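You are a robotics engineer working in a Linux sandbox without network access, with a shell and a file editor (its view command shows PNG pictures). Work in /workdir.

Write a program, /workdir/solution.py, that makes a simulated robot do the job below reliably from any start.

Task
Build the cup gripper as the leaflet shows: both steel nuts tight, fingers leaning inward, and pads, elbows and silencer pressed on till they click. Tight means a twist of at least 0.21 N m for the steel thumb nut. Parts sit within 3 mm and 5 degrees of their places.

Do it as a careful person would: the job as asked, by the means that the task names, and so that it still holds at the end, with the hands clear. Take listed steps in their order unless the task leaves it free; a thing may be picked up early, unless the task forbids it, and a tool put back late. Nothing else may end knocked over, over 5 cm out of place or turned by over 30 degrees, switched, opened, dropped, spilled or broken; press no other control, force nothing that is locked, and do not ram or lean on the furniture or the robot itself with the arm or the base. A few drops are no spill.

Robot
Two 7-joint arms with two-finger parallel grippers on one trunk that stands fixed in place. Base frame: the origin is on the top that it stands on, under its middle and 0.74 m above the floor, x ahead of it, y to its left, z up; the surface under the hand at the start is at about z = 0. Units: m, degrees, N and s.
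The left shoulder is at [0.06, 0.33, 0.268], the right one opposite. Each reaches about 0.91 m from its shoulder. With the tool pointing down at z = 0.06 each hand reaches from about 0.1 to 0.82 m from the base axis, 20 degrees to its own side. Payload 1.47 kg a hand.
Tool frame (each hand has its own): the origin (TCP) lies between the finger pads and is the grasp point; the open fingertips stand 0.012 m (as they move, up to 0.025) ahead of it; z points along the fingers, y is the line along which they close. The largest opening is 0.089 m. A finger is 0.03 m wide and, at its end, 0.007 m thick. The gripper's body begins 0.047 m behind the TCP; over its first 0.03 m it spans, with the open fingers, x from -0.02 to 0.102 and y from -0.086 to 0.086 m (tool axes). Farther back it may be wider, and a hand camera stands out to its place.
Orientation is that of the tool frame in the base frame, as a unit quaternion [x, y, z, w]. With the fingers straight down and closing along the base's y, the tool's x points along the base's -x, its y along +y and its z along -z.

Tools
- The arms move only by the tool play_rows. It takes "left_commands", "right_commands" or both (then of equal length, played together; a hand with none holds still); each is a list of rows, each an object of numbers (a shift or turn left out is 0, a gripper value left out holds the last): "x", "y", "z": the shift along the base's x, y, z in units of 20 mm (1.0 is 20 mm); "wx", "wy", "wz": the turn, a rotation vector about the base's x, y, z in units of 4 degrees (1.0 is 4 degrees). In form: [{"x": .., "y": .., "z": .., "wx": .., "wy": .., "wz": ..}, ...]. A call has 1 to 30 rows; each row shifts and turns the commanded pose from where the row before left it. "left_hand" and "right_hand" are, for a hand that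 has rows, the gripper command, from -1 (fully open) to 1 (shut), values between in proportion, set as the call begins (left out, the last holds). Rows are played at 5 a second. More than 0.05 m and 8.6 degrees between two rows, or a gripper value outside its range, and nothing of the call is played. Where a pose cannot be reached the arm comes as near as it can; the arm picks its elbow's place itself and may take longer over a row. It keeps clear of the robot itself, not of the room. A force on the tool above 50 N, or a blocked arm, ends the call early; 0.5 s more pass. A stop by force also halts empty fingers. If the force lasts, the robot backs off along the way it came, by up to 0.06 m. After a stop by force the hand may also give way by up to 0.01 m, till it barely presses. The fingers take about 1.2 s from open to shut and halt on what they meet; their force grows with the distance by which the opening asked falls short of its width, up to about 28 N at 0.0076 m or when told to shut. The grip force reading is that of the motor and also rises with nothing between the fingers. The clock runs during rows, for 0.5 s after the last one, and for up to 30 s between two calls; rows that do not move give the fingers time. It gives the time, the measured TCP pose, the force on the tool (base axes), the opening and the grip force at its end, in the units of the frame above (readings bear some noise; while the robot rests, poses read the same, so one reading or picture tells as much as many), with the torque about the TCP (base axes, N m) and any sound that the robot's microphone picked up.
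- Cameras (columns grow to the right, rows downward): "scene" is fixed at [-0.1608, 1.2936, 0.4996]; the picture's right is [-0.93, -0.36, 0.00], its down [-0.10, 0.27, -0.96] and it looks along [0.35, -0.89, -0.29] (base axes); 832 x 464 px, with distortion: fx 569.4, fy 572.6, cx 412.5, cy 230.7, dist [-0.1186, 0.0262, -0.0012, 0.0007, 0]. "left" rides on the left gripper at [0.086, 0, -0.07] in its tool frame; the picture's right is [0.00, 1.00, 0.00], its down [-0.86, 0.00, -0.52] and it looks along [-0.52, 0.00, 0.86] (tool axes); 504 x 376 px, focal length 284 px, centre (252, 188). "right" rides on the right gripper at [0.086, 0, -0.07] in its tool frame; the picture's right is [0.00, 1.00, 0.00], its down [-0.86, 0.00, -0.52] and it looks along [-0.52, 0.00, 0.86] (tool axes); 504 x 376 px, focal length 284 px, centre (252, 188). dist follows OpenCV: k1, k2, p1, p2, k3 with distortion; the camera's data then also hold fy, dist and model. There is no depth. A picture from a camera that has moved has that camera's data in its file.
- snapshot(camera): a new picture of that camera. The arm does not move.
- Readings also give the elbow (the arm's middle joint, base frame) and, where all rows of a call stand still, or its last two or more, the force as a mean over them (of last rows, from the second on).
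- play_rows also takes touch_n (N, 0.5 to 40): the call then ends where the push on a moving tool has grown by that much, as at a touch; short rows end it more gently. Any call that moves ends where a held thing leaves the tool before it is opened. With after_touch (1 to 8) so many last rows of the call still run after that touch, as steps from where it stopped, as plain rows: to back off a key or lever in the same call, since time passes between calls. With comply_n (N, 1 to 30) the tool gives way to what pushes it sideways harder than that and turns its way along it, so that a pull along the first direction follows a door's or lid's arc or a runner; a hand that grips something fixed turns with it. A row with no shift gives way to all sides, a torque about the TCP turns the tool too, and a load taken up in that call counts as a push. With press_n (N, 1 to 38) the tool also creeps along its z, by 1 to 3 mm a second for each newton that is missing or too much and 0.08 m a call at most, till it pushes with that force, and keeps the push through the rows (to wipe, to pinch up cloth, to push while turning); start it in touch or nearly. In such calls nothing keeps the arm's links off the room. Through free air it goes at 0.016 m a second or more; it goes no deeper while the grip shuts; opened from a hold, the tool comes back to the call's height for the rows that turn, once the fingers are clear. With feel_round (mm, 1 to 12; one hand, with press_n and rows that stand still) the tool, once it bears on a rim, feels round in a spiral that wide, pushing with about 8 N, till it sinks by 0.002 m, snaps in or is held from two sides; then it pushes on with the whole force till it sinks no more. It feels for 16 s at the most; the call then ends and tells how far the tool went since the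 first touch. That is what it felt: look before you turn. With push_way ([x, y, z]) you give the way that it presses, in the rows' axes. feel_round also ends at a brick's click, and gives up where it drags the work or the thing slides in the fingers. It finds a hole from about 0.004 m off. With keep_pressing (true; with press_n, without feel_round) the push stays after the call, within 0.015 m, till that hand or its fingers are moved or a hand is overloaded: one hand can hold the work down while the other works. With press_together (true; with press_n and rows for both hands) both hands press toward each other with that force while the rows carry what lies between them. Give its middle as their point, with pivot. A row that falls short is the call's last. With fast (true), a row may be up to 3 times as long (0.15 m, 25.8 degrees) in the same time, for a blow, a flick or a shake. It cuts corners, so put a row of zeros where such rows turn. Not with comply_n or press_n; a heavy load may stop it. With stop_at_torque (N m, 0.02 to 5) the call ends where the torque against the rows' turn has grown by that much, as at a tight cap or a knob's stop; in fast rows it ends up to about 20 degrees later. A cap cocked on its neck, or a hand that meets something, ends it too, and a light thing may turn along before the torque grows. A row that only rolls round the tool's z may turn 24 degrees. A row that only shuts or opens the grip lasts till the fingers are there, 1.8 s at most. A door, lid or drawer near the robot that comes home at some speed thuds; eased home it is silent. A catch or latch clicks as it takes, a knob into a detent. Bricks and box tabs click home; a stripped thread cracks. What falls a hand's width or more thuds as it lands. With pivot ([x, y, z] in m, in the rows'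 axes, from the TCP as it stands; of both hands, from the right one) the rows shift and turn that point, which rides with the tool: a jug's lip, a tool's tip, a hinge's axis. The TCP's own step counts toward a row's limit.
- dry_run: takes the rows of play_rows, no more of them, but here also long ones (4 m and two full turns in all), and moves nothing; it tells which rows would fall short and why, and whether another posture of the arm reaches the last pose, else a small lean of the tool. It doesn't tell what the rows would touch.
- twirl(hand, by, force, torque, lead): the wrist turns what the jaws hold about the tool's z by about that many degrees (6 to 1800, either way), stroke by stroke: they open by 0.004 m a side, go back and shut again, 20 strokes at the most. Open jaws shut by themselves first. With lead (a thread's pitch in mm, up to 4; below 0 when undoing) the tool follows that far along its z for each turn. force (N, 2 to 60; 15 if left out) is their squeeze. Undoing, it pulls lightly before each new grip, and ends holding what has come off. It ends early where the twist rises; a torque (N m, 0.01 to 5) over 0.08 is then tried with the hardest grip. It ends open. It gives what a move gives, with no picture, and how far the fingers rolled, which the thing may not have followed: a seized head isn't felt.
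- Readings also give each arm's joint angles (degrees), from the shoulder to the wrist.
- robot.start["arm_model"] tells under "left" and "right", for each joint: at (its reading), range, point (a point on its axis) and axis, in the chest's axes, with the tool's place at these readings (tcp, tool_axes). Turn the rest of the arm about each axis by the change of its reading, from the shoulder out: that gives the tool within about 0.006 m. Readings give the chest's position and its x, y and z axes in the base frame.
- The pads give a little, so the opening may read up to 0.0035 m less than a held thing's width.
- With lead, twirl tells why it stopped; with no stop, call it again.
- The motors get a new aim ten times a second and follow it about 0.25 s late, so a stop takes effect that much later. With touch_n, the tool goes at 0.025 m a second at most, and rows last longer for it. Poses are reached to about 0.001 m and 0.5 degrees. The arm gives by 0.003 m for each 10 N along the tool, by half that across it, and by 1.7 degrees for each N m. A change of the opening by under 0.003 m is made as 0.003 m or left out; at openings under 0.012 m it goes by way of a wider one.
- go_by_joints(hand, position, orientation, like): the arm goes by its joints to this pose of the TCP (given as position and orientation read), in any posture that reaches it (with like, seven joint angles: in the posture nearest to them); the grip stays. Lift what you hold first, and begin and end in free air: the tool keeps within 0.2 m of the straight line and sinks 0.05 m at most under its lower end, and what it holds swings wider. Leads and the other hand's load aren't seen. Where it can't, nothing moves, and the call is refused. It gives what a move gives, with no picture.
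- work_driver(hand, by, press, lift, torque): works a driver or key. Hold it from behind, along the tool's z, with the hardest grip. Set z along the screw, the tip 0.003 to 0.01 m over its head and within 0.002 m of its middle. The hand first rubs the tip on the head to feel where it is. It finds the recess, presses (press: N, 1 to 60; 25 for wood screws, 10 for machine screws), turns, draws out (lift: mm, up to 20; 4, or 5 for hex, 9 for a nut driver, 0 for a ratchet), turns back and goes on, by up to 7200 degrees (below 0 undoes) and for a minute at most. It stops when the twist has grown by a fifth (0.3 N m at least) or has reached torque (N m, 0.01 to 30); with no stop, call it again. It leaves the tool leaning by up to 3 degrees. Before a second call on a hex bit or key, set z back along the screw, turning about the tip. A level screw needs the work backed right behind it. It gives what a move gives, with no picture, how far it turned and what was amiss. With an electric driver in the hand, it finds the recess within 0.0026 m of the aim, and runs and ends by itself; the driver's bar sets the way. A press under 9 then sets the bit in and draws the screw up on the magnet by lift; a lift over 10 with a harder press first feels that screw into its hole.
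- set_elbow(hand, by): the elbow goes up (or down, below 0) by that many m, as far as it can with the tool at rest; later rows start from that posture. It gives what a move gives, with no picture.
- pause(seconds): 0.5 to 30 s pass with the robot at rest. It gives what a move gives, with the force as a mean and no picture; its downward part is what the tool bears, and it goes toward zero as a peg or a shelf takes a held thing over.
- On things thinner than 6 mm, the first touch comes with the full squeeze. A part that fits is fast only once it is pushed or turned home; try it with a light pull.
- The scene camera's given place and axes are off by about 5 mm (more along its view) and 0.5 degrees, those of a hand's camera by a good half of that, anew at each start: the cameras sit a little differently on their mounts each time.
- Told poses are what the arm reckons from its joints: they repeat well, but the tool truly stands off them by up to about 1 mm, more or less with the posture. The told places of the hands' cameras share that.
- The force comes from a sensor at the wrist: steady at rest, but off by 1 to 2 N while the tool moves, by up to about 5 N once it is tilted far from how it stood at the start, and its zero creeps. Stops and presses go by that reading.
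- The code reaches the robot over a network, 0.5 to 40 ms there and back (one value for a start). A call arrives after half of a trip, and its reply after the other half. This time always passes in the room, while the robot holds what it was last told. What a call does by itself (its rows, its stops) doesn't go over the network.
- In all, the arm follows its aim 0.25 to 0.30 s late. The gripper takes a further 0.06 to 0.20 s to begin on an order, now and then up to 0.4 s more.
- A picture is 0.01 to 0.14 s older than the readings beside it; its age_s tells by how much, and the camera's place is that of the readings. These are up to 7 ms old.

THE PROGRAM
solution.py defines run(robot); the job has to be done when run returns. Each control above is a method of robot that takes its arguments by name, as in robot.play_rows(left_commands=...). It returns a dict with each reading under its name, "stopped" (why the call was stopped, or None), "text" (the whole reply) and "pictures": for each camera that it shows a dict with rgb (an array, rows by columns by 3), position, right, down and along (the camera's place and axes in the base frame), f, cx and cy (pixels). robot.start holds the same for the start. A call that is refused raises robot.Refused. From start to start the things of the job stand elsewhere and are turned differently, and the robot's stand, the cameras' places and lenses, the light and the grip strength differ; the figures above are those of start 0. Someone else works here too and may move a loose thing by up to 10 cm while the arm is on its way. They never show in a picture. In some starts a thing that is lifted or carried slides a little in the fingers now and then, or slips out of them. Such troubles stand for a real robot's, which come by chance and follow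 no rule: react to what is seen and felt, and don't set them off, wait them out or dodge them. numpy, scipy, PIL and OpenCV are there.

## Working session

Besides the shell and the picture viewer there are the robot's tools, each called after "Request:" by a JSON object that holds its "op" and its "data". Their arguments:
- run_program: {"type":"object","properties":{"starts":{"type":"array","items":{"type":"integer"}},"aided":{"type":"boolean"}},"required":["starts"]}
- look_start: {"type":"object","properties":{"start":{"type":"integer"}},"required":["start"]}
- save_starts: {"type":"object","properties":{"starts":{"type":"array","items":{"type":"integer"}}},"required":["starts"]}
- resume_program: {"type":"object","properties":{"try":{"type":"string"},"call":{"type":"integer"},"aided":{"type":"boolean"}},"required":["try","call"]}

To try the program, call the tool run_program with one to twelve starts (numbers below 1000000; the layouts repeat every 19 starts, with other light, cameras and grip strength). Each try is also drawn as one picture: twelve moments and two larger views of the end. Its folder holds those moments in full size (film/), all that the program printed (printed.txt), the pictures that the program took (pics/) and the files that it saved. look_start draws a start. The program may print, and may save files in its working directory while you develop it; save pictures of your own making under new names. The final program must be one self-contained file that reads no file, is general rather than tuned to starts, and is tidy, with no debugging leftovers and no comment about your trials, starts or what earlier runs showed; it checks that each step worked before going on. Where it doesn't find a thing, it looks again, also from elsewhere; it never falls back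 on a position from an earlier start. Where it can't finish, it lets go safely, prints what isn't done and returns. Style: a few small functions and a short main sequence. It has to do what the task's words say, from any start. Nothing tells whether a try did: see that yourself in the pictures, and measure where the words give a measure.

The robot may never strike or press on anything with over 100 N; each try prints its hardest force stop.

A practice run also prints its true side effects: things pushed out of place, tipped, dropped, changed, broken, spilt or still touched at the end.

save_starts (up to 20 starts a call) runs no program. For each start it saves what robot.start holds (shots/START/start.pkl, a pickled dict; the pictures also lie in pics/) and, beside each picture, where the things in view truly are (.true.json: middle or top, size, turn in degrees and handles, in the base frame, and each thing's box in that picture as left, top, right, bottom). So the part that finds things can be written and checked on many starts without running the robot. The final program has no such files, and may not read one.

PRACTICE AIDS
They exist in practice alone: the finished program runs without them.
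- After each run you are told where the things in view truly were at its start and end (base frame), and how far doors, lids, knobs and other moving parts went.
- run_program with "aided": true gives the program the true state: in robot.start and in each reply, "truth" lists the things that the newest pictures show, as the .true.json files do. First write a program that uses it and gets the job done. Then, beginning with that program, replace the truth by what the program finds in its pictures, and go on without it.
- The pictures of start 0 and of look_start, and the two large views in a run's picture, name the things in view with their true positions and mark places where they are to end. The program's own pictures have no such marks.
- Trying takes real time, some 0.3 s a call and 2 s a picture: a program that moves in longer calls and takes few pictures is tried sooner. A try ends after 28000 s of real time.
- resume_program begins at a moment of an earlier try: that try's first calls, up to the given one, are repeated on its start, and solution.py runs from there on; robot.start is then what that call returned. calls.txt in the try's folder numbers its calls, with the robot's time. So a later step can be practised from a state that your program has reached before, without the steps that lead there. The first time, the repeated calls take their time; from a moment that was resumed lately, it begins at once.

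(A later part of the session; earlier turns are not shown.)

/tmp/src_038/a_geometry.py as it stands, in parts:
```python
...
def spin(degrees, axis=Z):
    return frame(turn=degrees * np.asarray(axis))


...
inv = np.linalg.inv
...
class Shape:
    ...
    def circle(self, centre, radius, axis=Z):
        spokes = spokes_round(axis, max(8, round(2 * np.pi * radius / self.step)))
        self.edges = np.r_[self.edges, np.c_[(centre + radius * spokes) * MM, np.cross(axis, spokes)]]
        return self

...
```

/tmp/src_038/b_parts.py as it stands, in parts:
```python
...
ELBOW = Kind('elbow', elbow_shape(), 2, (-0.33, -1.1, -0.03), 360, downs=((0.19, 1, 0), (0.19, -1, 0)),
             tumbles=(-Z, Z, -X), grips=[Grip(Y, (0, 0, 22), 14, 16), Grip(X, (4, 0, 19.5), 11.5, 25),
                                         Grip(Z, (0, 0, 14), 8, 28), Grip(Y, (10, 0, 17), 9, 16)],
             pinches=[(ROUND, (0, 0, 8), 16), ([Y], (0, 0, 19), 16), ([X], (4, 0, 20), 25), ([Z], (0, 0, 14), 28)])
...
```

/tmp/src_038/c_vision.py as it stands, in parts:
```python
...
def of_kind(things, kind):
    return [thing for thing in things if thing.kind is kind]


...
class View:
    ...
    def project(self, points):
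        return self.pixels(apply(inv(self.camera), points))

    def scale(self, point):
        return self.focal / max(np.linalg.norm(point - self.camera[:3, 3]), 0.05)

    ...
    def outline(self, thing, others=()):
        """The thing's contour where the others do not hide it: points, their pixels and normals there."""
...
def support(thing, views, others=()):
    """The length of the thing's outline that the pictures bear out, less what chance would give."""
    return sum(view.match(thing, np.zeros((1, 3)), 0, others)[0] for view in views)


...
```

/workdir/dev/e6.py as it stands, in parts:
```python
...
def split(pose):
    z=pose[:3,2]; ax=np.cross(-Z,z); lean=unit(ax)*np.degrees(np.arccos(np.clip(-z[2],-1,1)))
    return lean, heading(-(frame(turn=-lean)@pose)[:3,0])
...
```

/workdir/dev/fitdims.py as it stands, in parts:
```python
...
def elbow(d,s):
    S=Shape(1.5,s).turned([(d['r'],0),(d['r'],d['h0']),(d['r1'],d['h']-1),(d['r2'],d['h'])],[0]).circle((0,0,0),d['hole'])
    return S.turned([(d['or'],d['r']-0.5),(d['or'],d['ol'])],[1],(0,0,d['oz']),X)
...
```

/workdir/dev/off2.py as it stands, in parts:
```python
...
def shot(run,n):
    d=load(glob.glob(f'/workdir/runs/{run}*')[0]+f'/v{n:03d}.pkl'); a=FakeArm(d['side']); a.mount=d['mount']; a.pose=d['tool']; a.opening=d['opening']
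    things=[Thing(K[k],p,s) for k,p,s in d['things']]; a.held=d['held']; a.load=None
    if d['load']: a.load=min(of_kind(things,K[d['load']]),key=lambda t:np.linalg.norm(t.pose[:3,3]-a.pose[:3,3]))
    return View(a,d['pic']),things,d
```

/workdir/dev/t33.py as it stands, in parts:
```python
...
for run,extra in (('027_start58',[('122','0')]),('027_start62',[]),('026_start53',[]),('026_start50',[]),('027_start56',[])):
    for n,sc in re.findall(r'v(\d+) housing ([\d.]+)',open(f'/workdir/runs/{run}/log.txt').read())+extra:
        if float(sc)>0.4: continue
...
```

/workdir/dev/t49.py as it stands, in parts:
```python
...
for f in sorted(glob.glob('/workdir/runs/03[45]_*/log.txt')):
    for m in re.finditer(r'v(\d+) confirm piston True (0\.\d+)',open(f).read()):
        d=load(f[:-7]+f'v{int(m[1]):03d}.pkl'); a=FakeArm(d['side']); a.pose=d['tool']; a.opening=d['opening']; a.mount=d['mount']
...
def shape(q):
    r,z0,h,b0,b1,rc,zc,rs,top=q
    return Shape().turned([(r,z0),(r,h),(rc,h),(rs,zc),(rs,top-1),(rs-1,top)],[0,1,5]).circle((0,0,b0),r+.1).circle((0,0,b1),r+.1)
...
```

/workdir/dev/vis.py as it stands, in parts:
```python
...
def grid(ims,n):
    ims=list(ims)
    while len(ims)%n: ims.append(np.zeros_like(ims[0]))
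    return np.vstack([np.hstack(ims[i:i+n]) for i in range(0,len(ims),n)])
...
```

Request:
{"op": "run_program", "data": {"starts": [133,134,135,136,137,138,139,140]}}

```text
start 133: the program ran to its end; ended at 1397 s after 642 calls; force stops 0; side effects: none; picture: runs/039_start133/film.png
truly, at the start (base frame, m): wedge piston middle [0.397, 0.438, 0.024], turned -155.0 degrees; sliding jaw middle [0.162, 0.008, 0.021], turned 101.0 degrees; cup finger middle [0.395, -0.035, 0.038], turned 47.0 degrees; sliding jaw middle [0.445, -0.237, 0.021], turned 122.0 degrees; cup finger middle [0.15, 0.24, 0.038], turned 120.0 degrees; guide cover middle [0.391, 0.18, 0.006], turned 91.0 degrees; finger pad middle [0.45, -0.155, 0.013], turned -9.0 degrees; finger pad middle [0.07, -0.155, 0.013], turned 40.0 degrees; steel thumb nut middle [0.286, -0.097, 0.011], turned 131.0 degrees; air elbow middle [0.194, 0.233, 0.007], turned 171.0 degrees; steel thumb nut middle [0.354, -0.102, 0.011], turned -20.0 degrees; air elbow middle [0.483, 0.407, 0.007], turned -142.0 degrees; air silencer middle [0.308, 0.433, 0.01], turned -114.0 degrees; cavity half middle [0.437, 0.586, 0.044], turned -90.0 degrees; cavity half middle [0.342, 0.586, 0.044], turned -90.0 degrees; cavity half middle [0.437, 0.662, 0.044], turned 90.0 degrees
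truly, at the end (base frame, m): wedge piston middle [0.307, 0.185, 0.03], turned 101.0 degrees; sliding jaw middle [0.307, 0.225, 0.045], turned 90.0 degrees; cup finger middle [0.307, 0.141, 0.092], turned -91.0 degrees; sliding jaw middle [0.307, 0.144, 0.045], turned -90.0 degrees; cup finger middle [0.307, 0.228, 0.092], turned 91.0 degrees; guide cover middle [0.306, 0.184, 0.042], turned 90.0 degrees; finger pad middle [0.307, 0.15, 0.125], turned 34.0 degrees; finger pad middle [0.307, 0.219, 0.125], turned 101.0 degrees; steel thumb nut middle [0.307, 0.285, 0.058], turned 113.0 degrees; air elbow middle [0.253, 0.233, 0.03], turned -97.0 degrees; steel thumb nut middle [0.307, 0.085, 0.058], turned -28.0 degrees; air elbow middle [0.253, 0.137, 0.03], turned -90.0 degrees; air silencer middle [0.257, 0.185, 0.034], turned -32.0 degrees; cavity half middle [0.342, 0.586, 0.044], turned -90.0 degrees; cavity half middle [0.342, 0.662, 0.044], turned 90.0 degrees; cavity half middle [0.437, 0.586, 0.044], turned -90.0 degrees
The gripper is built.

start 134: the program ran to its end; ended at 1665 s after 762 calls; force stops 0; side effects: none; picture: runs/039_start134/film.png
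truly, at the start (base frame, m): wedge piston middle [0.149, 0.175, 0.024], turned 129.0 degrees; sliding jaw middle [0.218, 0.325, 0.021], turned 68.0 degrees; cup finger middle [0.436, -0.086, 0.038], turned 178.0 degrees; sliding jaw middle [0.246, -0.097, 0.021], turned -54.0 degrees; cup finger middle [0.301, -0.275, 0.038], turned -4.0 degrees; guide cover middle [0.399, 0.072, 0.006], turned 79.0 degrees; finger pad middle [0.199, -0.202, 0.013], turned 102.0 degrees; finger pad middle [0.086, 0.05, 0.013], turned -64.0 degrees; steel thumb nut middle [0.132, 0.063, 0.011], turned -178.0 degrees; air elbow middle [0.295, 0.288, 0.007], turned -176.0 degrees; steel thumb nut middle [0.353, -0.163, 0.011], turned 55.0 degrees; air elbow middle [0.418, 0.307, 0.007], turned -87.0 degrees; air silencer middle [0.366, 0.335, 0.01], turned -43.0 degrees; cavity half middle [0.437, 0.537, 0.044], turned -90.0 degrees; cavity half middle [0.342, 0.537, 0.044], turned -90.0 degrees; gripper leaflet middle [0.586, 0.154, 0.133], turned -87.0 degrees
truly, at the end (base frame, m): wedge piston middle [0.307, 0.135, 0.03], turned 139.0 degrees; sliding jaw middle [0.307, 0.174, 0.045], turned 90.0 degrees; cup finger middle [0.307, 0.093, 0.092], turned -90.0 degrees; sliding jaw middle [0.307, 0.095, 0.045], turned -90.0 degrees; cup finger middle [0.307, 0.176, 0.092], turned 90.0 degrees; guide cover middle [0.307, 0.135, 0.042], turned 90.0 degrees; finger pad middle [0.307, 0.101, 0.125], turned 86.0 degrees; finger pad middle [0.307, 0.168, 0.125], turned -49.0 degrees; steel thumb nut middle [0.307, 0.235, 0.058], turned 177.0 degrees; air elbow middle [0.253, 0.087, 0.03], turned -91.0 degrees; steel thumb nut middle [0.307, 0.035, 0.058], turned 66.0 degrees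; air elbow middle [0.253, 0.183, 0.03], turned -92.0 degrees; air silencer middle [0.257, 0.135, 0.034], turned -133.0 degrees; cavity half middle [0.342, 0.612, 0.044], turned 90.0 degrees; cavity half middle [0.342, 0.537, 0.044], turned -90.0 degrees; sprue bush middle [0.252, 0.625, 0.015], turned -90.0 degrees
right jaw: the jaw is not where it was
left elbow: stopped in row 1 (right hand): the held thing left the tool; the commanded pose is now the measured one
The gripper is built.

start 135: the program ran to its end; ended at 1308 s after 602 calls; force stops 0; side effects: none; picture: runs/039_start135/film.png
truly, at the start (base frame, m): wedge piston middle [0.317, -0.025, 0.024], turned 110.0 degrees; sliding jaw middle [0.319, -0.76, 0.021], turned -14.0 degrees; cup finger middle [0.44, -0.57, 0.038], turned 93.0 degrees; sliding jaw middle [0.103, -0.55, 0.021], turned -139.0 degrees; cup finger middle [0.243, -0.573, 0.038], turned 72.0 degrees; guide cover middle [0.406, -0.255, 0.006], turned -80.0 degrees; finger pad middle [0.138, -0.671, 0.013], turned -157.0 degrees; finger pad middle [0.376, -0.626, 0.013], turned 67.0 degrees; steel thumb nut middle [0.189, -0.289, 0.011], turned -146.0 degrees; steel thumb nut middle [0.13, -0.479, 0.011], turned 18.0 degrees; air elbow middle [0.456, -0.085, 0.007], turned -97.0 degrees; air silencer middle [0.183, -0.132, 0.01], turned 100.0 degrees; cavity half middle [0.342, 0.086, 0.044], turned -90.0 degrees; cavity half middle [0.437, 0.086, 0.044], turned -90.0 degrees; cavity half middle [0.342, 0.162, 0.044], turned 90.0 degrees; cavity half middle [0.437, 0.162, 0.044], turned 90.0 degrees
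truly, at the end (base frame, m): wedge piston middle [0.307, -0.315, 0.03], turned 139.0 degrees; sliding jaw middle [0.307, -0.274, 0.045], turned 90.0 degrees; cup finger middle [0.307, -0.358, 0.092], turned -91.0 degrees; sliding jaw middle [0.307, -0.356, 0.045], turned -90.0 degrees; cup finger middle [0.307, -0.272, 0.092], turned 91.0 degrees; guide cover middle [0.307, -0.316, 0.042], turned -90.0 degrees; finger pad middle [0.307, -0.281, 0.125], turned -79.0 degrees; finger pad middle [0.307, -0.349, 0.125], turned 139.0 degrees; steel thumb nut middle [0.307, -0.215, 0.058], turned 143.0 degrees; air elbow middle [0.253, -0.267, 0.03], turned -91.0 degrees; steel thumb nut middle [0.307, -0.415, 0.058], turned 83.0 degrees; air elbow middle [0.253, -0.363, 0.03], turned -91.0 degrees; air silencer middle [0.257, -0.315, 0.034], turned 30.0 degrees; core pin middle [0.407, 0.375, 0.072], turned -90.0 degrees; core pin middle [0.407, 0.325, 0.072], turned -90.0 degrees; mould base middle [0.282, 0.35, 0.082], turned -90.0 degrees
The gripper is built.

start 136: the program ran to its end; ended at 1623 s after 760 calls; force stops 0; side effects: none; picture: runs/039_start136/film.png
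truly, at the start (base frame, m): wedge piston middle [0.274, 0.233, 0.024], turned 55.0 degrees; sliding jaw middle [0.152, -0.221, 0.021], turned 142.0 degrees; cup finger middle [0.271, -0.173, 0.038], turned -81.0 degrees; sliding jaw middle [0.262, -0.278, 0.021], turned 62.0 degrees; cup finger middle [0.411, -0.276, 0.038], turned -118.0 degrees; guide cover middle [0.384, 0.021, 0.006], turned 97.0 degrees; finger pad middle [0.164, -0.117, 0.013], turned -85.0 degrees; finger pad middle [0.157, -0.04, 0.013], turned -145.0 degrees; steel thumb nut middle [0.398, -0.173, 0.011], turned 113.0 degrees; air elbow middle [0.163, 0.226, 0.007], turned -72.0 degrees; steel thumb nut middle [0.168, -0.342, 0.011], turned -105.0 degrees; air elbow middle [0.155, 0.113, 0.007], turned -35.0 degrees; air silencer middle [0.39, 0.257, 0.01], turned 51.0 degrees; gripper leaflet middle [0.563, -0.131, 0.133], turned -88.0 degrees; cavity half middle [0.387, 0.436, 0.044], turned -90.0 degrees; cavity half middle [0.292, 0.436, 0.044], turned -90.0 degrees
truly, at the end (base frame, m): wedge piston middle [0.257, 0.035, 0.03], turned 40.0 degrees; sliding jaw middle [0.257, 0.075, 0.045], turned 90.0 degrees; cup finger middle [0.257, 0.078, 0.092], turned 91.0 degrees; sliding jaw middle [0.257, -0.005, 0.045], turned -90.0 degrees; cup finger middle [0.257, -0.007, 0.092], turned -90.0 degrees; guide cover middle [0.257, 0.035, 0.042], turned 90.0 degrees; finger pad middle [0.257, 0.001, 0.125], turned -84.0 degrees; finger pad middle [0.257, 0.069, 0.125], turned -113.0 degrees; steel thumb nut middle [0.257, -0.065, 0.058], turned 121.0 degrees; air elbow middle [0.203, 0.083, 0.03], turned -90.0 degrees; steel thumb nut middle [0.257, 0.135, 0.058], turned -36.0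 degrees; air elbow middle [0.203, -0.013, 0.03], turned -90.0 degrees; air silencer middle [0.207, 0.035, 0.034], turned -45.0 degrees; core pin middle [0.357, 0.675, 0.072], turned -90.0 degrees; guide bush middle [0.357, 0.625, 0.05], turned -90.0 degrees; core pin middle [0.357, 0.725, 0.072], turned -90.0 degrees
left nut: the right arm fell short of its aim
left elbow: the left arm fell short of its aim
The gripper is built.

start 137: the program ran to its end; ended at 1424 s after 650 calls; force stops 0; side effects: none; picture: runs/039_start137/film.png
truly, at the start (base frame, m): wedge piston middle [0.171, 0.15, 0.024], turned -78.0 degrees; sliding jaw middle [0.267, 0.039, 0.021], turned -5.0 degrees; cup finger middle [0.379, -0.029, 0.038], turned -157.0 degrees; sliding jaw middle [0.131, -0.053, 0.021], turned 67.0 degrees; cup finger middle [0.344, 0.037, 0.038], turned -175.0 degrees; guide cover middle [0.437, 0.128, 0.006], turned -95.0 degrees; finger pad middle [0.221, -0.142, 0.013], turned -94.0 degrees; finger pad middle [0.054, 0.153, 0.013], turned 156.0 degrees; steel thumb nut middle [0.3, -0.118, 0.011], turned 108.0 degrees; air elbow middle [0.362, 0.272, 0.007], turned 78.0 degrees; steel thumb nut middle [0.44, -0.158, 0.011], turned 22.0 degrees; air elbow middle [0.481, 0.378, 0.007], turned -153.0 degrees; air silencer middle [0.179, 0.334, 0.01], turned 30.0 degrees; gripper leaflet middle [0.624, 0.15, 0.133], turned -90.0 degrees; cavity half middle [0.342, 0.587, 0.044], turned -90.0 degrees; cavity half middle [0.437, 0.587, 0.044], turned -90.0 degrees
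truly, at the end (base frame, m): wedge piston middle [0.307, 0.185, 0.03], turned -62.0 degrees; sliding jaw middle [0.307, 0.145, 0.045], turned -90.0 degrees; cup finger middle [0.307, 0.142, 0.092], turned -89.0 degrees; sliding jaw middle [0.307, 0.225, 0.045], turned 90.0 degrees; cup finger middle [0.307, 0.228, 0.092], turned 90.0 degrees; guide cover middle [0.307, 0.185, 0.042], turned -90.0 degrees; finger pad middle [0.306, 0.151, 0.125], turned -123.0 degrees; finger pad middle [0.307, 0.219, 0.125], turned 159.0 degrees; steel thumb nut middle [0.307, 0.285, 0.058], turned 69.0 degrees; air elbow middle [0.253, 0.137, 0.03], turned -91.0 degrees; steel thumb nut middle [0.306, 0.085, 0.058], turned -14.0 degrees; air elbow middle [0.253, 0.233, 0.03], turned -90.0 degrees; air silencer middle [0.257, 0.185, 0.034], turned 150.0 degrees; cavity half middle [0.342, 0.587, 0.044], turned -90.0 degrees; cavity half middle [0.342, 0.662, 0.044], turned 90.0 degrees; cavity half middle [0.437, 0.587, 0.044], turned -90.0 degrees
cover: the cover is not where it was
The gripper is built.

start 138: the program ran to its end; ended at 1270 s after 589 calls; force stops 0; side effects: none; picture: runs/039_start138/film.png
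truly, at the start (base frame, m): wedge piston middle [0.254, 0.405, 0.024], turned -176.0 degrees; sliding jaw middle [0.382, 0.051, 0.021], turned -95.0 degrees; cup finger middle [0.1, 0.098, 0.038], turned 29.0 degrees; guide cover middle [0.454, 0.042, 0.006], turned 87.0 degrees; finger pad middle [0.26, -0.229, 0.013], turned -103.0 degrees; steel thumb nut middle [0.105, -0.085, 0.011], turned 144.0 degrees; air elbow middle [0.227, 0.331, 0.007], turned 106.0 degrees; steel thumb nut middle [0.142, -0.199, 0.011], turned -176.0 degrees; air elbow middle [0.27, 0.257, 0.007], turned 72.0 degrees; air silencer middle [0.307, 0.345, 0.01], turned 110.0 degrees; gripper leaflet middle [0.61, 0.002, 0.133], turned -89.0 degrees; cavity half middle [0.342, 0.562, 0.044], turned 90.0 degrees; cavity half middle [0.342, 0.486, 0.044], turned -90.0 degrees; cavity half middle [0.437, 0.562, 0.044], turned 90.0 degrees; cavity half middle [0.437, 0.486, 0.044], turned -90.0 degrees; guide bush middle [0.407, 0.675, 0.05], turned -90.0 degrees
truly, at the end (base frame, m): wedge piston middle [0.306, 0.085, 0.03], turned 37.0 degrees; sliding jaw middle [0.306, 0.127, 0.045], turned 90.0 degrees; cup finger middle [0.306, 0.043, 0.092], turned -90.0 degrees; sliding jaw middle [0.306, 0.045, 0.045], turned -90.0 degrees; cup finger middle [0.307, 0.129, 0.092], turned 91.0 degrees; guide cover middle [0.307, 0.086, 0.042], turned 90.0 degrees; finger pad middle [0.307, 0.121, 0.125], turned -103.0 degrees; finger pad middle [0.306, 0.051, 0.125], turned 138.0 degrees; steel thumb nut middle [0.306, -0.015, 0.058], turned 154.0 degrees; air elbow middle [0.252, 0.038, 0.03], turned -91.0 degrees; steel thumb nut middle [0.307, 0.185, 0.058], turned -151.0 degrees; air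 elbow middle [0.252, 0.133, 0.03], turned -90.0 degrees; air silencer middle [0.256, 0.085, 0.034], turned -109.0 degrees; cavity half middle [0.342, 0.562, 0.044], turned 90.0 degrees; guide bush middle [0.407, 0.675, 0.05], turned -90.0 degrees; core pin middle [0.407, 0.725, 0.072], turned -90.0 degrees
The gripper is built.

start 139: the program ran to its end; ended at 1319 s after 595 calls; force stops 0; side effects: none; picture: runs/039_start139/film.png
truly, at the start (base frame, m): wedge piston middle [0.244, 0.387, 0.024], turned 170.0 degrees; sliding jaw middle [0.177, -0.116, 0.021], turned -91.0 degrees; cup finger middle [0.123, -0.032, 0.038], turned 176.0 degrees; sliding jaw middle [0.234, -0.236, 0.021], turned 4.0 degrees; cup finger middle [0.081, -0.105, 0.038], turned -142.0 degrees; guide cover middle [0.371, 0.083, 0.006], turned 76.0 degrees; finger pad middle [0.426, -0.064, 0.013], turned -24.0 degrees; finger pad middle [0.369, -0.221, 0.013], turned -57.0 degrees; steel thumb nut middle [0.354, -0.118, 0.011], turned -79.0 degrees; air elbow middle [0.296, 0.269, 0.007], turned 151.0 degrees; steel thumb nut middle [0.249, -0.122, 0.011], turned -113.0 degrees; air elbow middle [0.229, 0.23, 0.007], turned -107.0 degrees; air silencer middle [0.091, 0.181, 0.01], turned -85.0 degrees; cavity half middle [0.387, 0.487, 0.044], turned -90.0 degrees; cavity half middle [0.292, 0.487, 0.044], turned -90.0 degrees; gripper leaflet middle [0.57, 0.124, 0.133], turned -87.0 degrees
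truly, at the end (base frame, m): wedge piston middle [0.257, 0.085, 0.03], turned 126.0 degrees; sliding jaw middle [0.257, 0.046, 0.045], turned -90.0 degrees; cup finger middle [0.257, 0.127, 0.092], turned 90.0 degrees; sliding jaw middle [0.257, 0.125, 0.045], turned 90.0 degrees; cup finger middle [0.257, 0.043, 0.092], turned -89.0 degrees; guide cover middle [0.257, 0.086, 0.042], turned 90.0 degrees; finger pad middle [0.257, 0.051, 0.125], turned -23.0 degrees; finger pad middle [0.257, 0.118, 0.125], turned -12.0 degrees; steel thumb nut middle [0.257, 0.185, 0.058], turned -69.0 degrees; air elbow middle [0.203, 0.037, 0.03], turned -90.0 degrees; steel thumb nut middle [0.257, -0.015, 0.058], turned -121.0 degrees; air elbow middle [0.203, 0.133, 0.03], turned -90.0 degrees; air silencer middle [0.207, 0.085, 0.034], turned -87.0 degrees; cavity half middle [0.292, 0.562, 0.044], turned 90.0 degrees; guide bush middle [0.357, 0.675, 0.05], turned -90.0 degrees; core pin middle [0.357, 0.725, 0.072], turned -90.0 degrees
The gripper is built.

start 140: the program ran to its end; ended at 1595 s after 720 calls; force stops 0; side effects: none; picture: runs/039_start140/film.png
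truly, at the start (base frame, m): wedge piston middle [0.255, 0.111, 0.024], turned -114.0 degrees; sliding jaw middle [0.156, -0.166, 0.021], turned 43.0 degrees; cup finger middle [0.337, -0.364, 0.038], turned 2.0 degrees; sliding jaw middle [0.179, -0.29, 0.021], turned 2.0 degrees; cup finger middle [0.277, -0.32, 0.038], turned -17.0 degrees; guide cover middle [0.426, -0.151, 0.006], turned -89.0 degrees; finger pad middle [0.246, -0.266, 0.013], turned -80.0 degrees; finger pad middle [0.226, -0.432, 0.013], turned -5.0 degrees; steel thumb nut middle [0.442, -0.418, 0.011], turned 92.0 degrees; air elbow middle [0.406, 0.094, 0.007], turned -168.0 degrees; steel thumb nut middle [0.306, -0.457, 0.011], turned 52.0 degrees; air elbow middle [0.193, -0.014, 0.007], turned -161.0 degrees; gripper housing middle [0.288, -0.115, 0.032], turned -90.0 degrees; gripper leaflet middle [0.614, -0.143, 0.133], turned -87.0 degrees; cavity half middle [0.342, 0.287, 0.044], turned -90.0 degrees; cavity half middle [0.437, 0.287, 0.044], turned -90.0 degrees
truly, at the end (base frame, m): wedge piston middle [0.307, -0.115, 0.03], turned -128.0 degrees; sliding jaw middle [0.307, -0.156, 0.045], turned -90.0 degrees; cup finger middle [0.307, -0.158, 0.092], turned -90.0 degrees; sliding jaw middle [0.306, -0.075, 0.045], turned 90.0 degrees; cup finger middle [0.306, -0.072, 0.092], turned 91.0 degrees; guide cover middle [0.307, -0.115, 0.042], turned -90.0 degrees; finger pad middle [0.307, -0.149, 0.125], turned -109.0 degrees; finger pad middle [0.307, -0.081, 0.125], turned 29.0 degrees; steel thumb nut middle [0.308, -0.215, 0.058], turned -91.0 degrees; air elbow middle [0.253, -0.163, 0.03], turned -89.0 degrees; steel thumb nut middle [0.306, -0.015, 0.058],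 turned 20.0 degrees; air elbow middle [0.252, -0.067, 0.03], turned -90.0 degrees; air silencer middle [0.257, -0.115, 0.034], turned -101.0 degrees; core pin middle [0.407, 0.575, 0.072], turned -90.0 degrees; core pin middle [0.407, 0.525, 0.072], turned -90.0 degrees; mould base middle [0.282, 0.55, 0.082], turned -90.0 degrees
left jaw: stopped in row 3 (right hand): the held thing left the tool; the commanded pose is now the measured one
The gripper is built.
```

```bash
cd /workdir; awk '/===== left elbow/,/===== right finger/' runs/039_start133/log.txt | cut -c1-250; grep "done True .* elbow" runs/03[689]_*/log.txt runs/02[5-9]*/log.txt | awk '{print $NF}' | sort -n | tr '\n' ' '
```

```text
[ 971.4 c385] ===== left elbow
[ 971.4 c387] move elbow [192.7 233.2   6.9] left stage [187.3  11.    7.8] up=False w28 pitch 20 skew 0 cost 19.9 pick [ 167.5  -35.4   29.9 -146.8  -11.    16.7] place [352.8 -66.5  30.1 137.3  13.6  14.7] 2s 2 dry
[ 983.4 c392]   v51 confirm elbow True 0.72 [ 0.6  0.3 -0.1] [-0.  -0.   1.5]
[ 992.6 c399]   picked True opening 28.1 [  43  -33  -21  172   -3   58 -152] elbow
[1011.6 c408]     play_rows {'touch_n': 2} pos [200.8   7.   29.9] F [0.0, -0.3, 0.5] open 0.0281 | stopped in row 2 (left hand): the force on the tool changed by as much as was asked; the commanded pose now lies on the row's line, as far along as th
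[1011.6 c408]   release [ 0.  -0.1 -0.8] [ 45  13  27 138 -24  49 162] elbow
[1028.8 c416] move elbow [202.   10.    7.1] right stage [204.   13.5   0. ] up=True w25 pitch 55 skew 0 cost 8.6 pick [369.9  64.7  28.1  96.   54.7   5.8] place [370.3  64.1  31.  -83.3  34.8   4.1] 3s 2 dry
[1041.5 c421]   v52 confirm elbow True 0.73 [-0.2 -1.7  0. ] [-0.  0. -0.]
[1050.7 c428]   picked True opening 24.3 [  54   21  -16  129   50   78 -156] elbow
[1065.0 c435]     play_rows {'touch_n': 2} pos [222.1   2.9  31.3] F [0.8, 0.4, 1.9] open 0.0243 | stopped in row 2 (right hand): the force on the tool changed by as much as was asked; the commanded pose now lies on the row's line, as far along as th
[1065.0 c435]   release [ 0.2 -0.   0.8] [ 79  18 -31 137  51  57  28] elbow
[1068.2 c440] move elbow [202.   10.   14.2] right FINAL w16 pitch -0 skew 0 cost 3.1 pick [372.4  67.3  33.   -7.3   0.    0. ] place [597.   70.8  48.7 -70.7  -0.4  -0.1] 0s 2 dry
[1076.5 c444]   v53 confirm elbow True 0.66 [0.  0.4 0.1] [0.  0.  1.6]
[1085.7 c451]   picked True opening 15.9 [ 85  -3 -18 148  -2  35   6] elbow
[1089.9 c453]   v54 load 0.55 [ 0.   0.  -0.5] [-0.  -0.   2.6]
[1089.9 c453]   v54 housing 0.62 [-0.2 -0.4  0.5] [ 0.   0.3 -0. ] z 0.5
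[1089.9 c453]   seat [256.  233.5  16.5] parent 0.62
[1096.5 c458]     play_rows {'touch_n': 4} pos [256.  233.6  50.8] F [0.5, 0.4, 1.3] open 0.0159 | stopped in row 6 (right hand): the force on the tool changed by as much as was asked; the commanded pose now lies on the row's line, as far along as th
[1096.5 c458]   is_on True [0.3 0.2 1.4]
[1097.9 c459]     play_rows {'press_n': 9} pos [256.1 233.7  50.6] F [-1.4, -4.4, 9.9] open 0.0159 | 
[1099.3 c460]     play_rows {'press_n': 12} pos [256.2 233.7  50.6] F [-1.8, -5.7, 11.8] open 0.0159 | 
[1100.7 c461]     play_rows {'press_n': 15} pos [256.2 233.6  50.4] F [-1.7, -5.4, 15.4] open 0.0159 | 
[1102.1 c462]     play_rows {'press_n': 17} pos [256.1 233.4  50. ] F [-1.0, -3.8, 16.9] open 0.0159 | 
[1103.5 c463]     play_rows {'press_n': 19} pos [256.6 233.   47.8] F [-1.7, -5.5, 18.2] open 0.0157 | heard: snap
[1103.5 c463]   release [ 1.  -0.2 -1.6] [ 85  38 -17  97  14  47  59] elbow
[1107.3 c467]   v55 housing 0.69 [ 0.1 -0.2  0.1] [-0.  -0.3 -0.2] z 0.6
[1107.3 c467]   done True left elbow 0.46 [ 0.3 -0.3  0.2] yaw -3.6
[1107.3 c467] ===== right finger
-3.6 -2.4 -2.1 -2.1 -1.8 -1.6 -1.6 -1.6 -1.6 -1.5 -1.5 -1.5 -1.4 -1.4 -1.4 -1.3 -1.3 -1.3 -1.2 -1.2 -1.2 -1.2 -1.2 -1.2 -1.2 -1.2 -1.1 -1.1 -1.1 -1.1 -1.1 -1.0 -1.0 -1.0 -1.0 -1.0 -1.0 -0.9 -0.9 -0.9 -0.9 -0.9 -0.9 -0.9 -0.9 -0.9 -0.9 -0.9 -0.9 -0.9 -0.8 -0.8 -0.8 -0.8 -0.8 -0.8 -0.7 -0.7 -0.7 -0.7 -0.7 -0.6 -0.6 -0.6 -0.6 -0.6 -0.6 -0.6 -0.6 -0.6 -0.5 -0.5 -0.5 -0.5 -0.5 -0.5 -0.5 -0.4 -0.4 -0.4 -0.4 -0.4 -0.3 -0.3 -0.3 -0.3 -0.3 -0.3 -0.3 -0.2 -0.2 -0.2 -0.2 -0.2 -0.2 -0.2 -0.2 -0.2 -0.1 -0.1 -0.1 -0.1 -0.0 -0.0 -0.0 0.1 0.1 0.1 0.2 0.2 0.3 0.6 1.0 1.3 
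```

```bash
cd /workdir; grep -B3 -A1 "out of reach" runs/039_start136/log.txt | cut -c1-400; cat dev/crop2.py; cat dev/off2.py
```

```text
[ 534.0 c221]   done True right nut 0.44 [ 0.7  0.4 -0.8] 
[ 534.0 c221] ===== left nut
[ 534.0 c227] move nut [ 166.8 -342.2   10.1] right stage [ 370. -128.    0.] up=True w30 pitch 55 skew 0 cost 10.0 pick [ 117.1   -4.7   36.3 -160.8  -18.1   51.9] place [ 375.7   34.4   36.4 -124.4  -45.4   31.1] 5s 6 dry
[ 552.7 c231]     play_rows {} pos [ 176.4 -339.2   91. ] F [0.2, -0.2, 1.1] open 0.0437 | right hand out of reach, approached as far as the arm can: row 22 (row 22: joint 7 at its end (1 is at the shoulder); short by 0.01 m and 0.0 degrees)
[ 552.7 c231] TROUBLE in pick_up the right arm fell short of its aim
--
[1179.9 c503] ===== left elbow
[1179.9 c505] move elbow [162.9 226.3   6.8] left stage [352. 224.   0.] up=True w25 pitch 55 skew 0 cost 16.6 pick [141.8 -51.7  28.1  78.4  53.9 -11.1] place [318.3 -23.5  31.1 -55.8  28.9  19.7] 3s 2 dry
[1191.0 c509]   v73 confirm elbow True 0.58 [ 0.3 -0.7  0.3] [ 0.  -0.  -0.8]
[1192.3 c510]     play_rows {} pos [147.8 218.3  67.3] F [-1.3, 0.9, 0.6] open 0.0392 | left hand out of reach, approached as far as the arm can: row 1 (row 1: the arm would meet the robot's body; short by 0.003 m and 0.0 degrees)
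[1192.3 c510] TROUBLE in pick_up the left arm fell short of its aim
import sys,cv2,numpy as np,glob,pickle
exec(open('/workdir/dev/off2.py').read())
from vis import grid
# usage: crop2.py kind RUN:n ...   zoomed crops round the nearest thing of that kind, with outlines
ims=[]
for a in sys.argv[2:]:
    run,n=a.split(':'); v,things,d=shot(run,int(n))
    t=min(of_kind(things,K[sys.argv[1]]),key=lambda t:np.linalg.norm(t.middle-v.tool[:3,3]))
    c=v.project(t.middle); h=int(v.scale(t.middle)*t.kind.shape.radius*1.5); k=360/(2*h)
    M=np.array([[k,0,180-k*c[0]],[0,k,180-k*c[1]]])
    im=cv2.warpAffine(d['pic']['rgb'][:,:,::-1],M,(360,360),flags=cv2.INTER_CUBIC); im=(255*(im/255)**0.7).astype('uint8')
    for p in v.outline(t,things)[1]: cv2.circle(im,tuple(int(q) for q in (M@[*p,1])*16),16,(0,0,255),-1,cv2.LINE_AA,4)
    cv2.putText(im,a,(5,20),0,0.5,(255,0,0),1); ims.append(im)
cv2.imwrite('/workdir/m1.png',grid(ims,4))
import sys,glob,pickle,time; sys.path.insert(0,'/workdir/dev')
exec(open('/workdir/dev/off.py').read().replace('[a-c]_','[a-z]_'))
K={k.name:k for k in NAMES.values()}
def shot(run,n):
    d=load(glob.glob(f'/workdir/runs/{run}*')[0]+f'/v{n:03d}.pkl'); a=FakeArm(d['side']); a.mount=d['mount']; a.pose=d['tool']; a.opening=d['opening']
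    things=[Thing(K[k],p,s) for k,p,s in d['things']]; a.held=d['held']; a.load=None
    if d['load']: a.load=min(of_kind(things,K[d['load']]),key=lambda t:np.linalg.norm(t.pose[:3,3]-a.pose[:3,3]))
    return View(a,d['pic']),things,d
```

```bash
cd /workdir; export OMP_NUM_THREADS=1; python dev/crop2.py elbow 039_start133:53 039_start133:54 039_start133:55 039_start133:57; grep -n "v5[5-9]\|v6" runs/039_start133/log.txt | cut -c1-120 | head -20
```

```text
169:[1107.3 c467]   v55 housing 0.69 [ 0.1 -0.2  0.1] [-0.  -0.3 -0.2] z 0.6
173:[1130.5 c477]   v56 confirm finger True 0.61 [ 0.5  0.8 -0.7] [-0.1  0.1  0.4]
175:[1148.8 c486]   v57 load 0.58 [ 0.  -0.   0.4] [0.  0.  0.1]
176:[1148.8 c486]   v57 housing 0.73 [ 0.2  0.2 -0.5] [-0.1  0.3 -0. ] z 0.1
181:[1160.7 c497]   v58 housing 0.51 [-0.5  0.5 -0.2] [ 0.1 -0.   0.3] z -0.1
185:[1169.3 c503]   v59 confirm finger True 0.50 [1.8 0.4 0.1] [-0.1 -0.  -6.4]
190:[1223.4 c531]   v60 confirm finger True 0.64 [-0.2  1.3  0. ] [-0.   0.  -0.5]
192:[1241.2 c540]   v61 load 0.64 [ 0.   0.  -0.6] [-0.   0.   0.1]
193:[1241.2 c540]   v61 housing 0.61 [ 0.6 -0.4  0.3] [-0.   0.   0.1] z 0.2
198:[1253.0 c551]   v62 housing 0.49 [-0.2 -0.3 -0. ] [ 0.  -0.   0.2] z 0.2
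202:[1260.6 c557]   v63 confirm pad True 0.43 [0.2 0.1 0.2] [-0. -0.  0.]
204:[1273.8 c566]   v64 load 0.51 [ 0.  -0.  -0.6] [0.  0.  0.1]
205:[1273.8 c566]   v64 housing 0.54 [-0.8  0.4 -0.1] [ 0.  -0.1 -0.5] z 0.2
214:[1292.0 c581]   v65 housing 0.53 [ 0.4 -0.1 -0.1] [-0.  -0.1 -0.1] z 0.1
218:[1306.8 c588]   v66 confirm pad True 0.49 [1.  0.6 0.5] [ 0.  0. -0.]
223:[1354.6 c615]   v67 confirm pad True 0.50 [-0.1 -0.5  0.3] [ 0.  0. -0.]
225:[1369.0 c624]   v68 load 0.43 [-0. -0.  0.] [-0.  -0.   0.1]
226:[1369.0 c624]   v68 housing 0.56 [-0.4 -0.7 -0.4] [-0.   0.  -0.1] z -0.4
236:[1385.9 c638]   v69 housing 0.55 [-0.  -0.4  0. ] [-0.   0.  -0.1] z -0.4
```

View /workdir/m1.png

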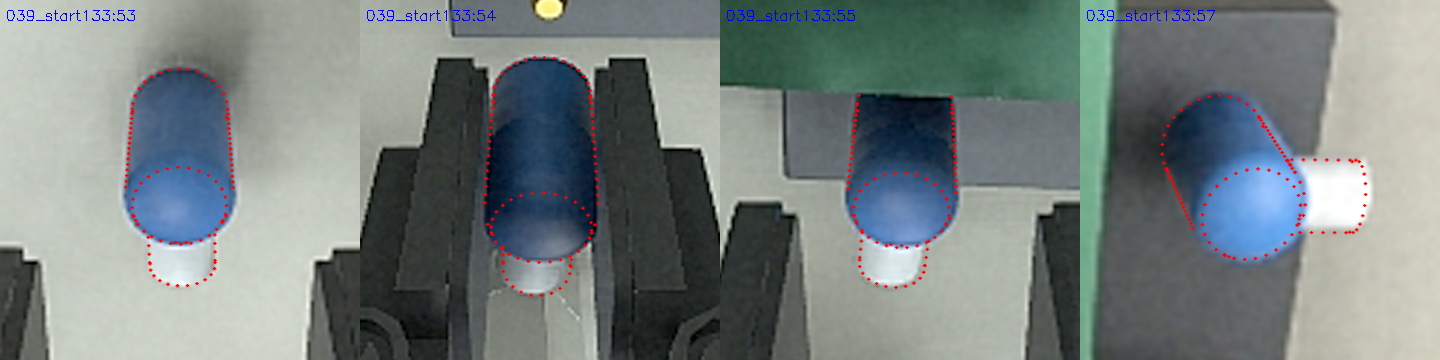

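```bash
cd /workdir; export OMP_NUM_THREADS=1; ls runs/039_start133 | grep -v "^v[0-9]"; cat > dev/el.py <<'E'
exec(open('/workdir/dev/off2.py').read())
import re
def elbow_shots(pats):
    """(run, n_confirm, n_load, n_after, logged yaw) for each installed elbow"""
    for pat in pats:
      for f in sorted(glob.glob(f'/workdir/runs/{pat}/log.txt')):
        s=open(f).read()
        for m in re.finditer(r'===== (\w+) elbow(.*?)done True \w+ elbow.*?yaw (\S+)',s,re.S):
            b=m[2]
            if '=====' in b: continue
            b=b[b.rindex('FINAL'):]
            c=re.findall(r'v(\d+) confirm',b); l=re.findall(r'v(\d+) load \S+ \[.*?\] \[(.*?)\]',b); h=re.findall(r'v(\d+) housing',b)
            if c and l: yield f[14:-8],m[1],int(c[-1]),int(l[0][0]),int(h[-1]),float(l[0][1].split()[2]),float(m[3])
PATS=['02[5-9]_*','03[689]_*']
def crop(v,d,t,size=200,zoom=1.3,gamma=0.7):
    c=v.project(t.middle); h=v.scale(t.middle)*t.kind.shape.radius*zoom; k=size/(2*h)
    M=np.array([[k,0,size/2-k*c[0]],[0,k,size/2-k*c[1]]])
    im=cv2.warpAffine(d['pic']['rgb'][:,:,::-1],M,(size,size),flags=cv2.INTER_CUBIC); return (255*(im/255)**gamma).astype('uint8'),M
def nearest(v,things): return min(of_kind(things,ELBOW),key=lambda t:np.linalg.norm(t.middle-v.tool[:3,3]))
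E
python - <<'E'
exec(open('/workdir/dev/el.py').read())
from vis import grid
S=list(elbow_shots(PATS)); print(len(S))
rows=[]
for s in S:
    v,things,d=shot(s[0],s[3]); t=nearest(v,things)
    facing=(inv(v.tool)@t.pose)[0,0]
    rows.append((facing>0,s[5],s[6],s))
print('facing',sum(r[0] for r in rows),'behind',sum(not r[0] for r in rows))
print('facing in-hand',sorted(r[1] for r in rows if r[0])); print('behind in-hand',sorted(r[1] for r in rows if not r[0]))
ims=[]
for r in sorted([r for r in rows if not r[0]],key=lambda r:-abs(r[1]))[:12]+sorted([r for r in rows if r[0]],key=lambda r:-abs(r[1]))[:4]:
    s=r[3]
    v,things,d=shot(s[0],s[3]); t=nearest(v,things); im,M=crop(v,d,t,330,1.4)
    cv2.putText(im,f'{s[0]}:{s[3]} {s[5]} {s[6]}',(3,14),0,0.5,(0,0,255),1); ims.append(im)
cv2.imwrite('/workdir/m1.png',grid(ims,4))
E
```

```text
calls.txt
film
film.png
log.txt
pics
printed.txt
solution.py
114
facing 0 behind 114
facing in-hand []
behind in-hand [-11.4, -6.5, -4.5, -4.1, -3.9, -3.8, -3.7, -3.2, -3.2, -2.9, -2.7, -2.7, -2.7, -2.3, -2.2, -1.9, -1.9, -1.6, -1.5, -1.3, -1.3, -1.2, -1.2, -1.1, -1.1, -1.1, -1.0, -0.9, -0.8, -0.8, -0.8, -0.7, -0.7, -0.7, -0.7, -0.6, -0.5, -0.5, -0.4, -0.4, -0.4, -0.4, -0.4, -0.4, -0.4, -0.4, -0.3, -0.3, -0.3, -0.2, -0.2, -0.2, -0.2, -0.1, -0.1, -0.1, -0.1, 0.0, 0.0, -0.0, 0.0, -0.0, 0.1, 0.1, 0.1, 0.2, 0.2, 0.2, 0.2, 0.2, 0.2, 0.2, 0.3, 0.3, 0.3, 0.4, 0.4, 0.4, 0.4, 0.4, 0.4, 0.4, 0.5, 0.5, 0.5, 0.5, 0.5, 0.5, 0.6, 0.6, 0.7, 0.7, 0.8, 0.8, 0.8, 0.9, 0.9, 1.0, 1.1, 1.1, 1.2, 1.3, 1.3, 1.5, 1.7, 1.8, 1.8, 2.0, 2.6, 2.7, 4.1, 4.2, 4.8, 6.2]
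```

View /workdir/m1.png

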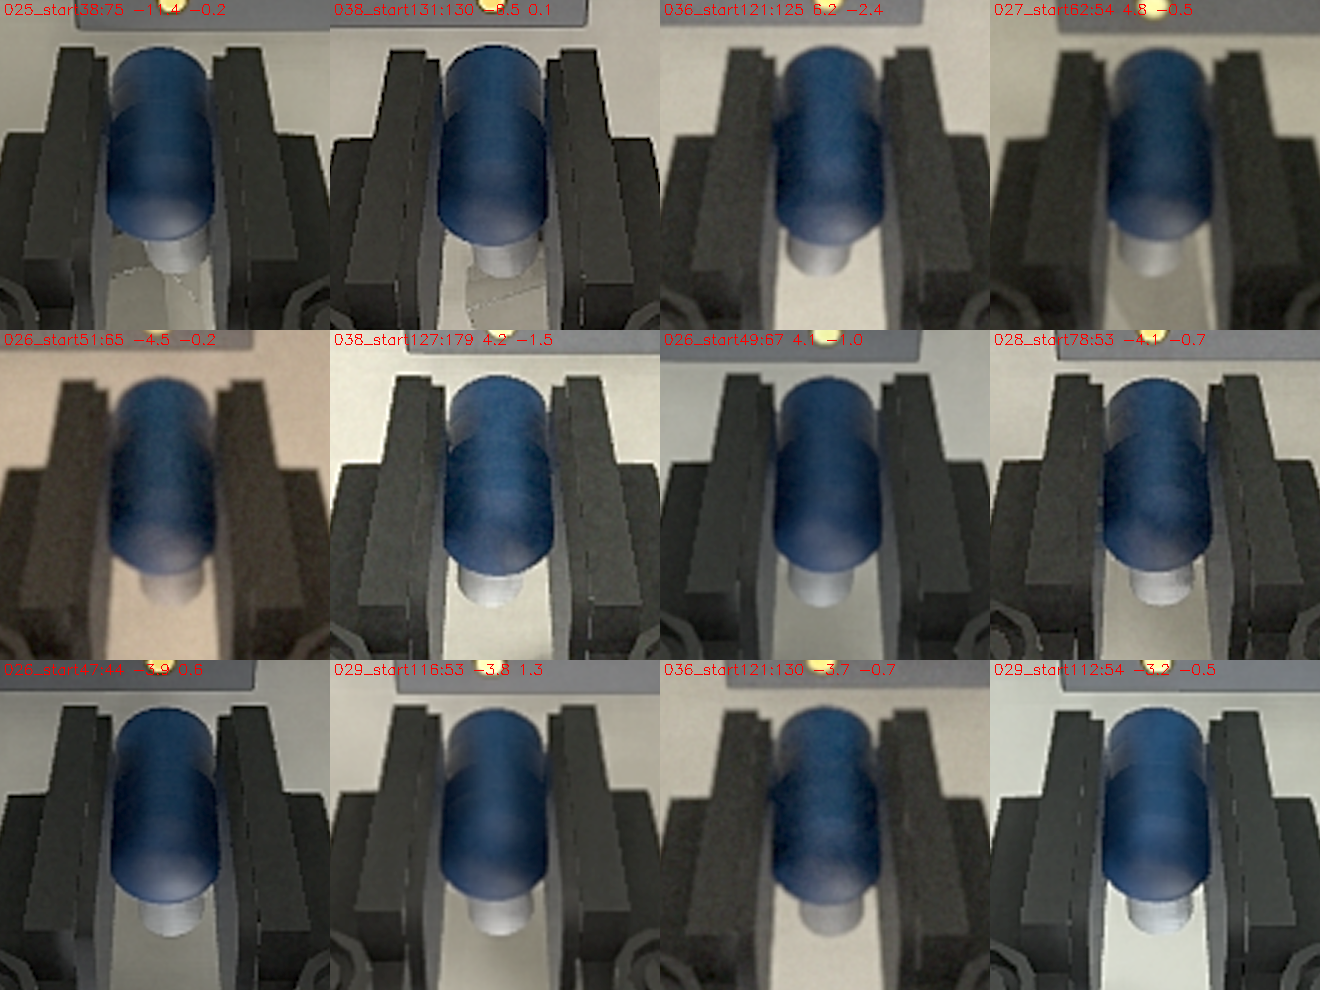

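```bash
cd /workdir; export OMP_NUM_THREADS=1; python - <<'E'
exec(open('/workdir/dev/el.py').read())
from vis import grid
ims=[]
for n in (53,54,55):
    v,things,d=shot('039_start133',n); t=nearest(v,things); base=t.pose
    im,M=crop(v,d,t,440,1.4,0.8); ims.append(im)
    out=[]
    for yaw in range(-14,15,2):
        t.pose=base@spin(yaw); out.append(round(support(t,[v],things)*1000,1))
    print(n,out)
    t.pose=base
v,things,d=shot('039_start133',54); t=nearest(v,things); base=t.pose
for yaw in (0,-4,-7):
    im,M=crop(v,d,t,440,1.4,0.8); t.pose=base@spin(yaw)
    for p in v.outline(t,things)[1]: cv2.circle(im,tuple(int(q) for q in (M@[*p,1])*16),16,(0,0,255),-1,cv2.LINE_AA,4)
    t.pose=base; ims.append(im)
cv2.imwrite('/workdir/m1.png',grid(ims,3))
E
```

```text
53 [np.float64(51.8), np.float64(54.4), np.float64(56.4), np.float64(58.7), np.float64(61.3), np.float64(62.9), np.float64(65.4), np.float64(65.4), np.float64(66.8), np.float64(62.4), np.float64(56.1), np.float64(54.9), np.float64(52.4), np.float64(50.2), np.float64(53.9)]
54 [np.float64(19.0), np.float64(19.4), np.float64(20.0), np.float64(21.1), np.float64(24.4), np.float64(24.8), np.float64(25.3), np.float64(24.6), np.float64(22.1), np.float64(19.2), np.float64(19.4), np.float64(18.6), np.float64(18.4), np.float64(18.7), np.float64(18.4)]
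55 [np.float64(38.1), np.float64(40.1), np.float64(42.2), np.float64(43.3), np.float64(48.7), np.float64(50.9), np.float64(53.8), np.float64(50.4), np.float64(46.9), np.float64(42.0), np.float64(38.2), np.float64(38.4), np.float64(39.0), np.float64(36.4), np.float64(34.5)]
```

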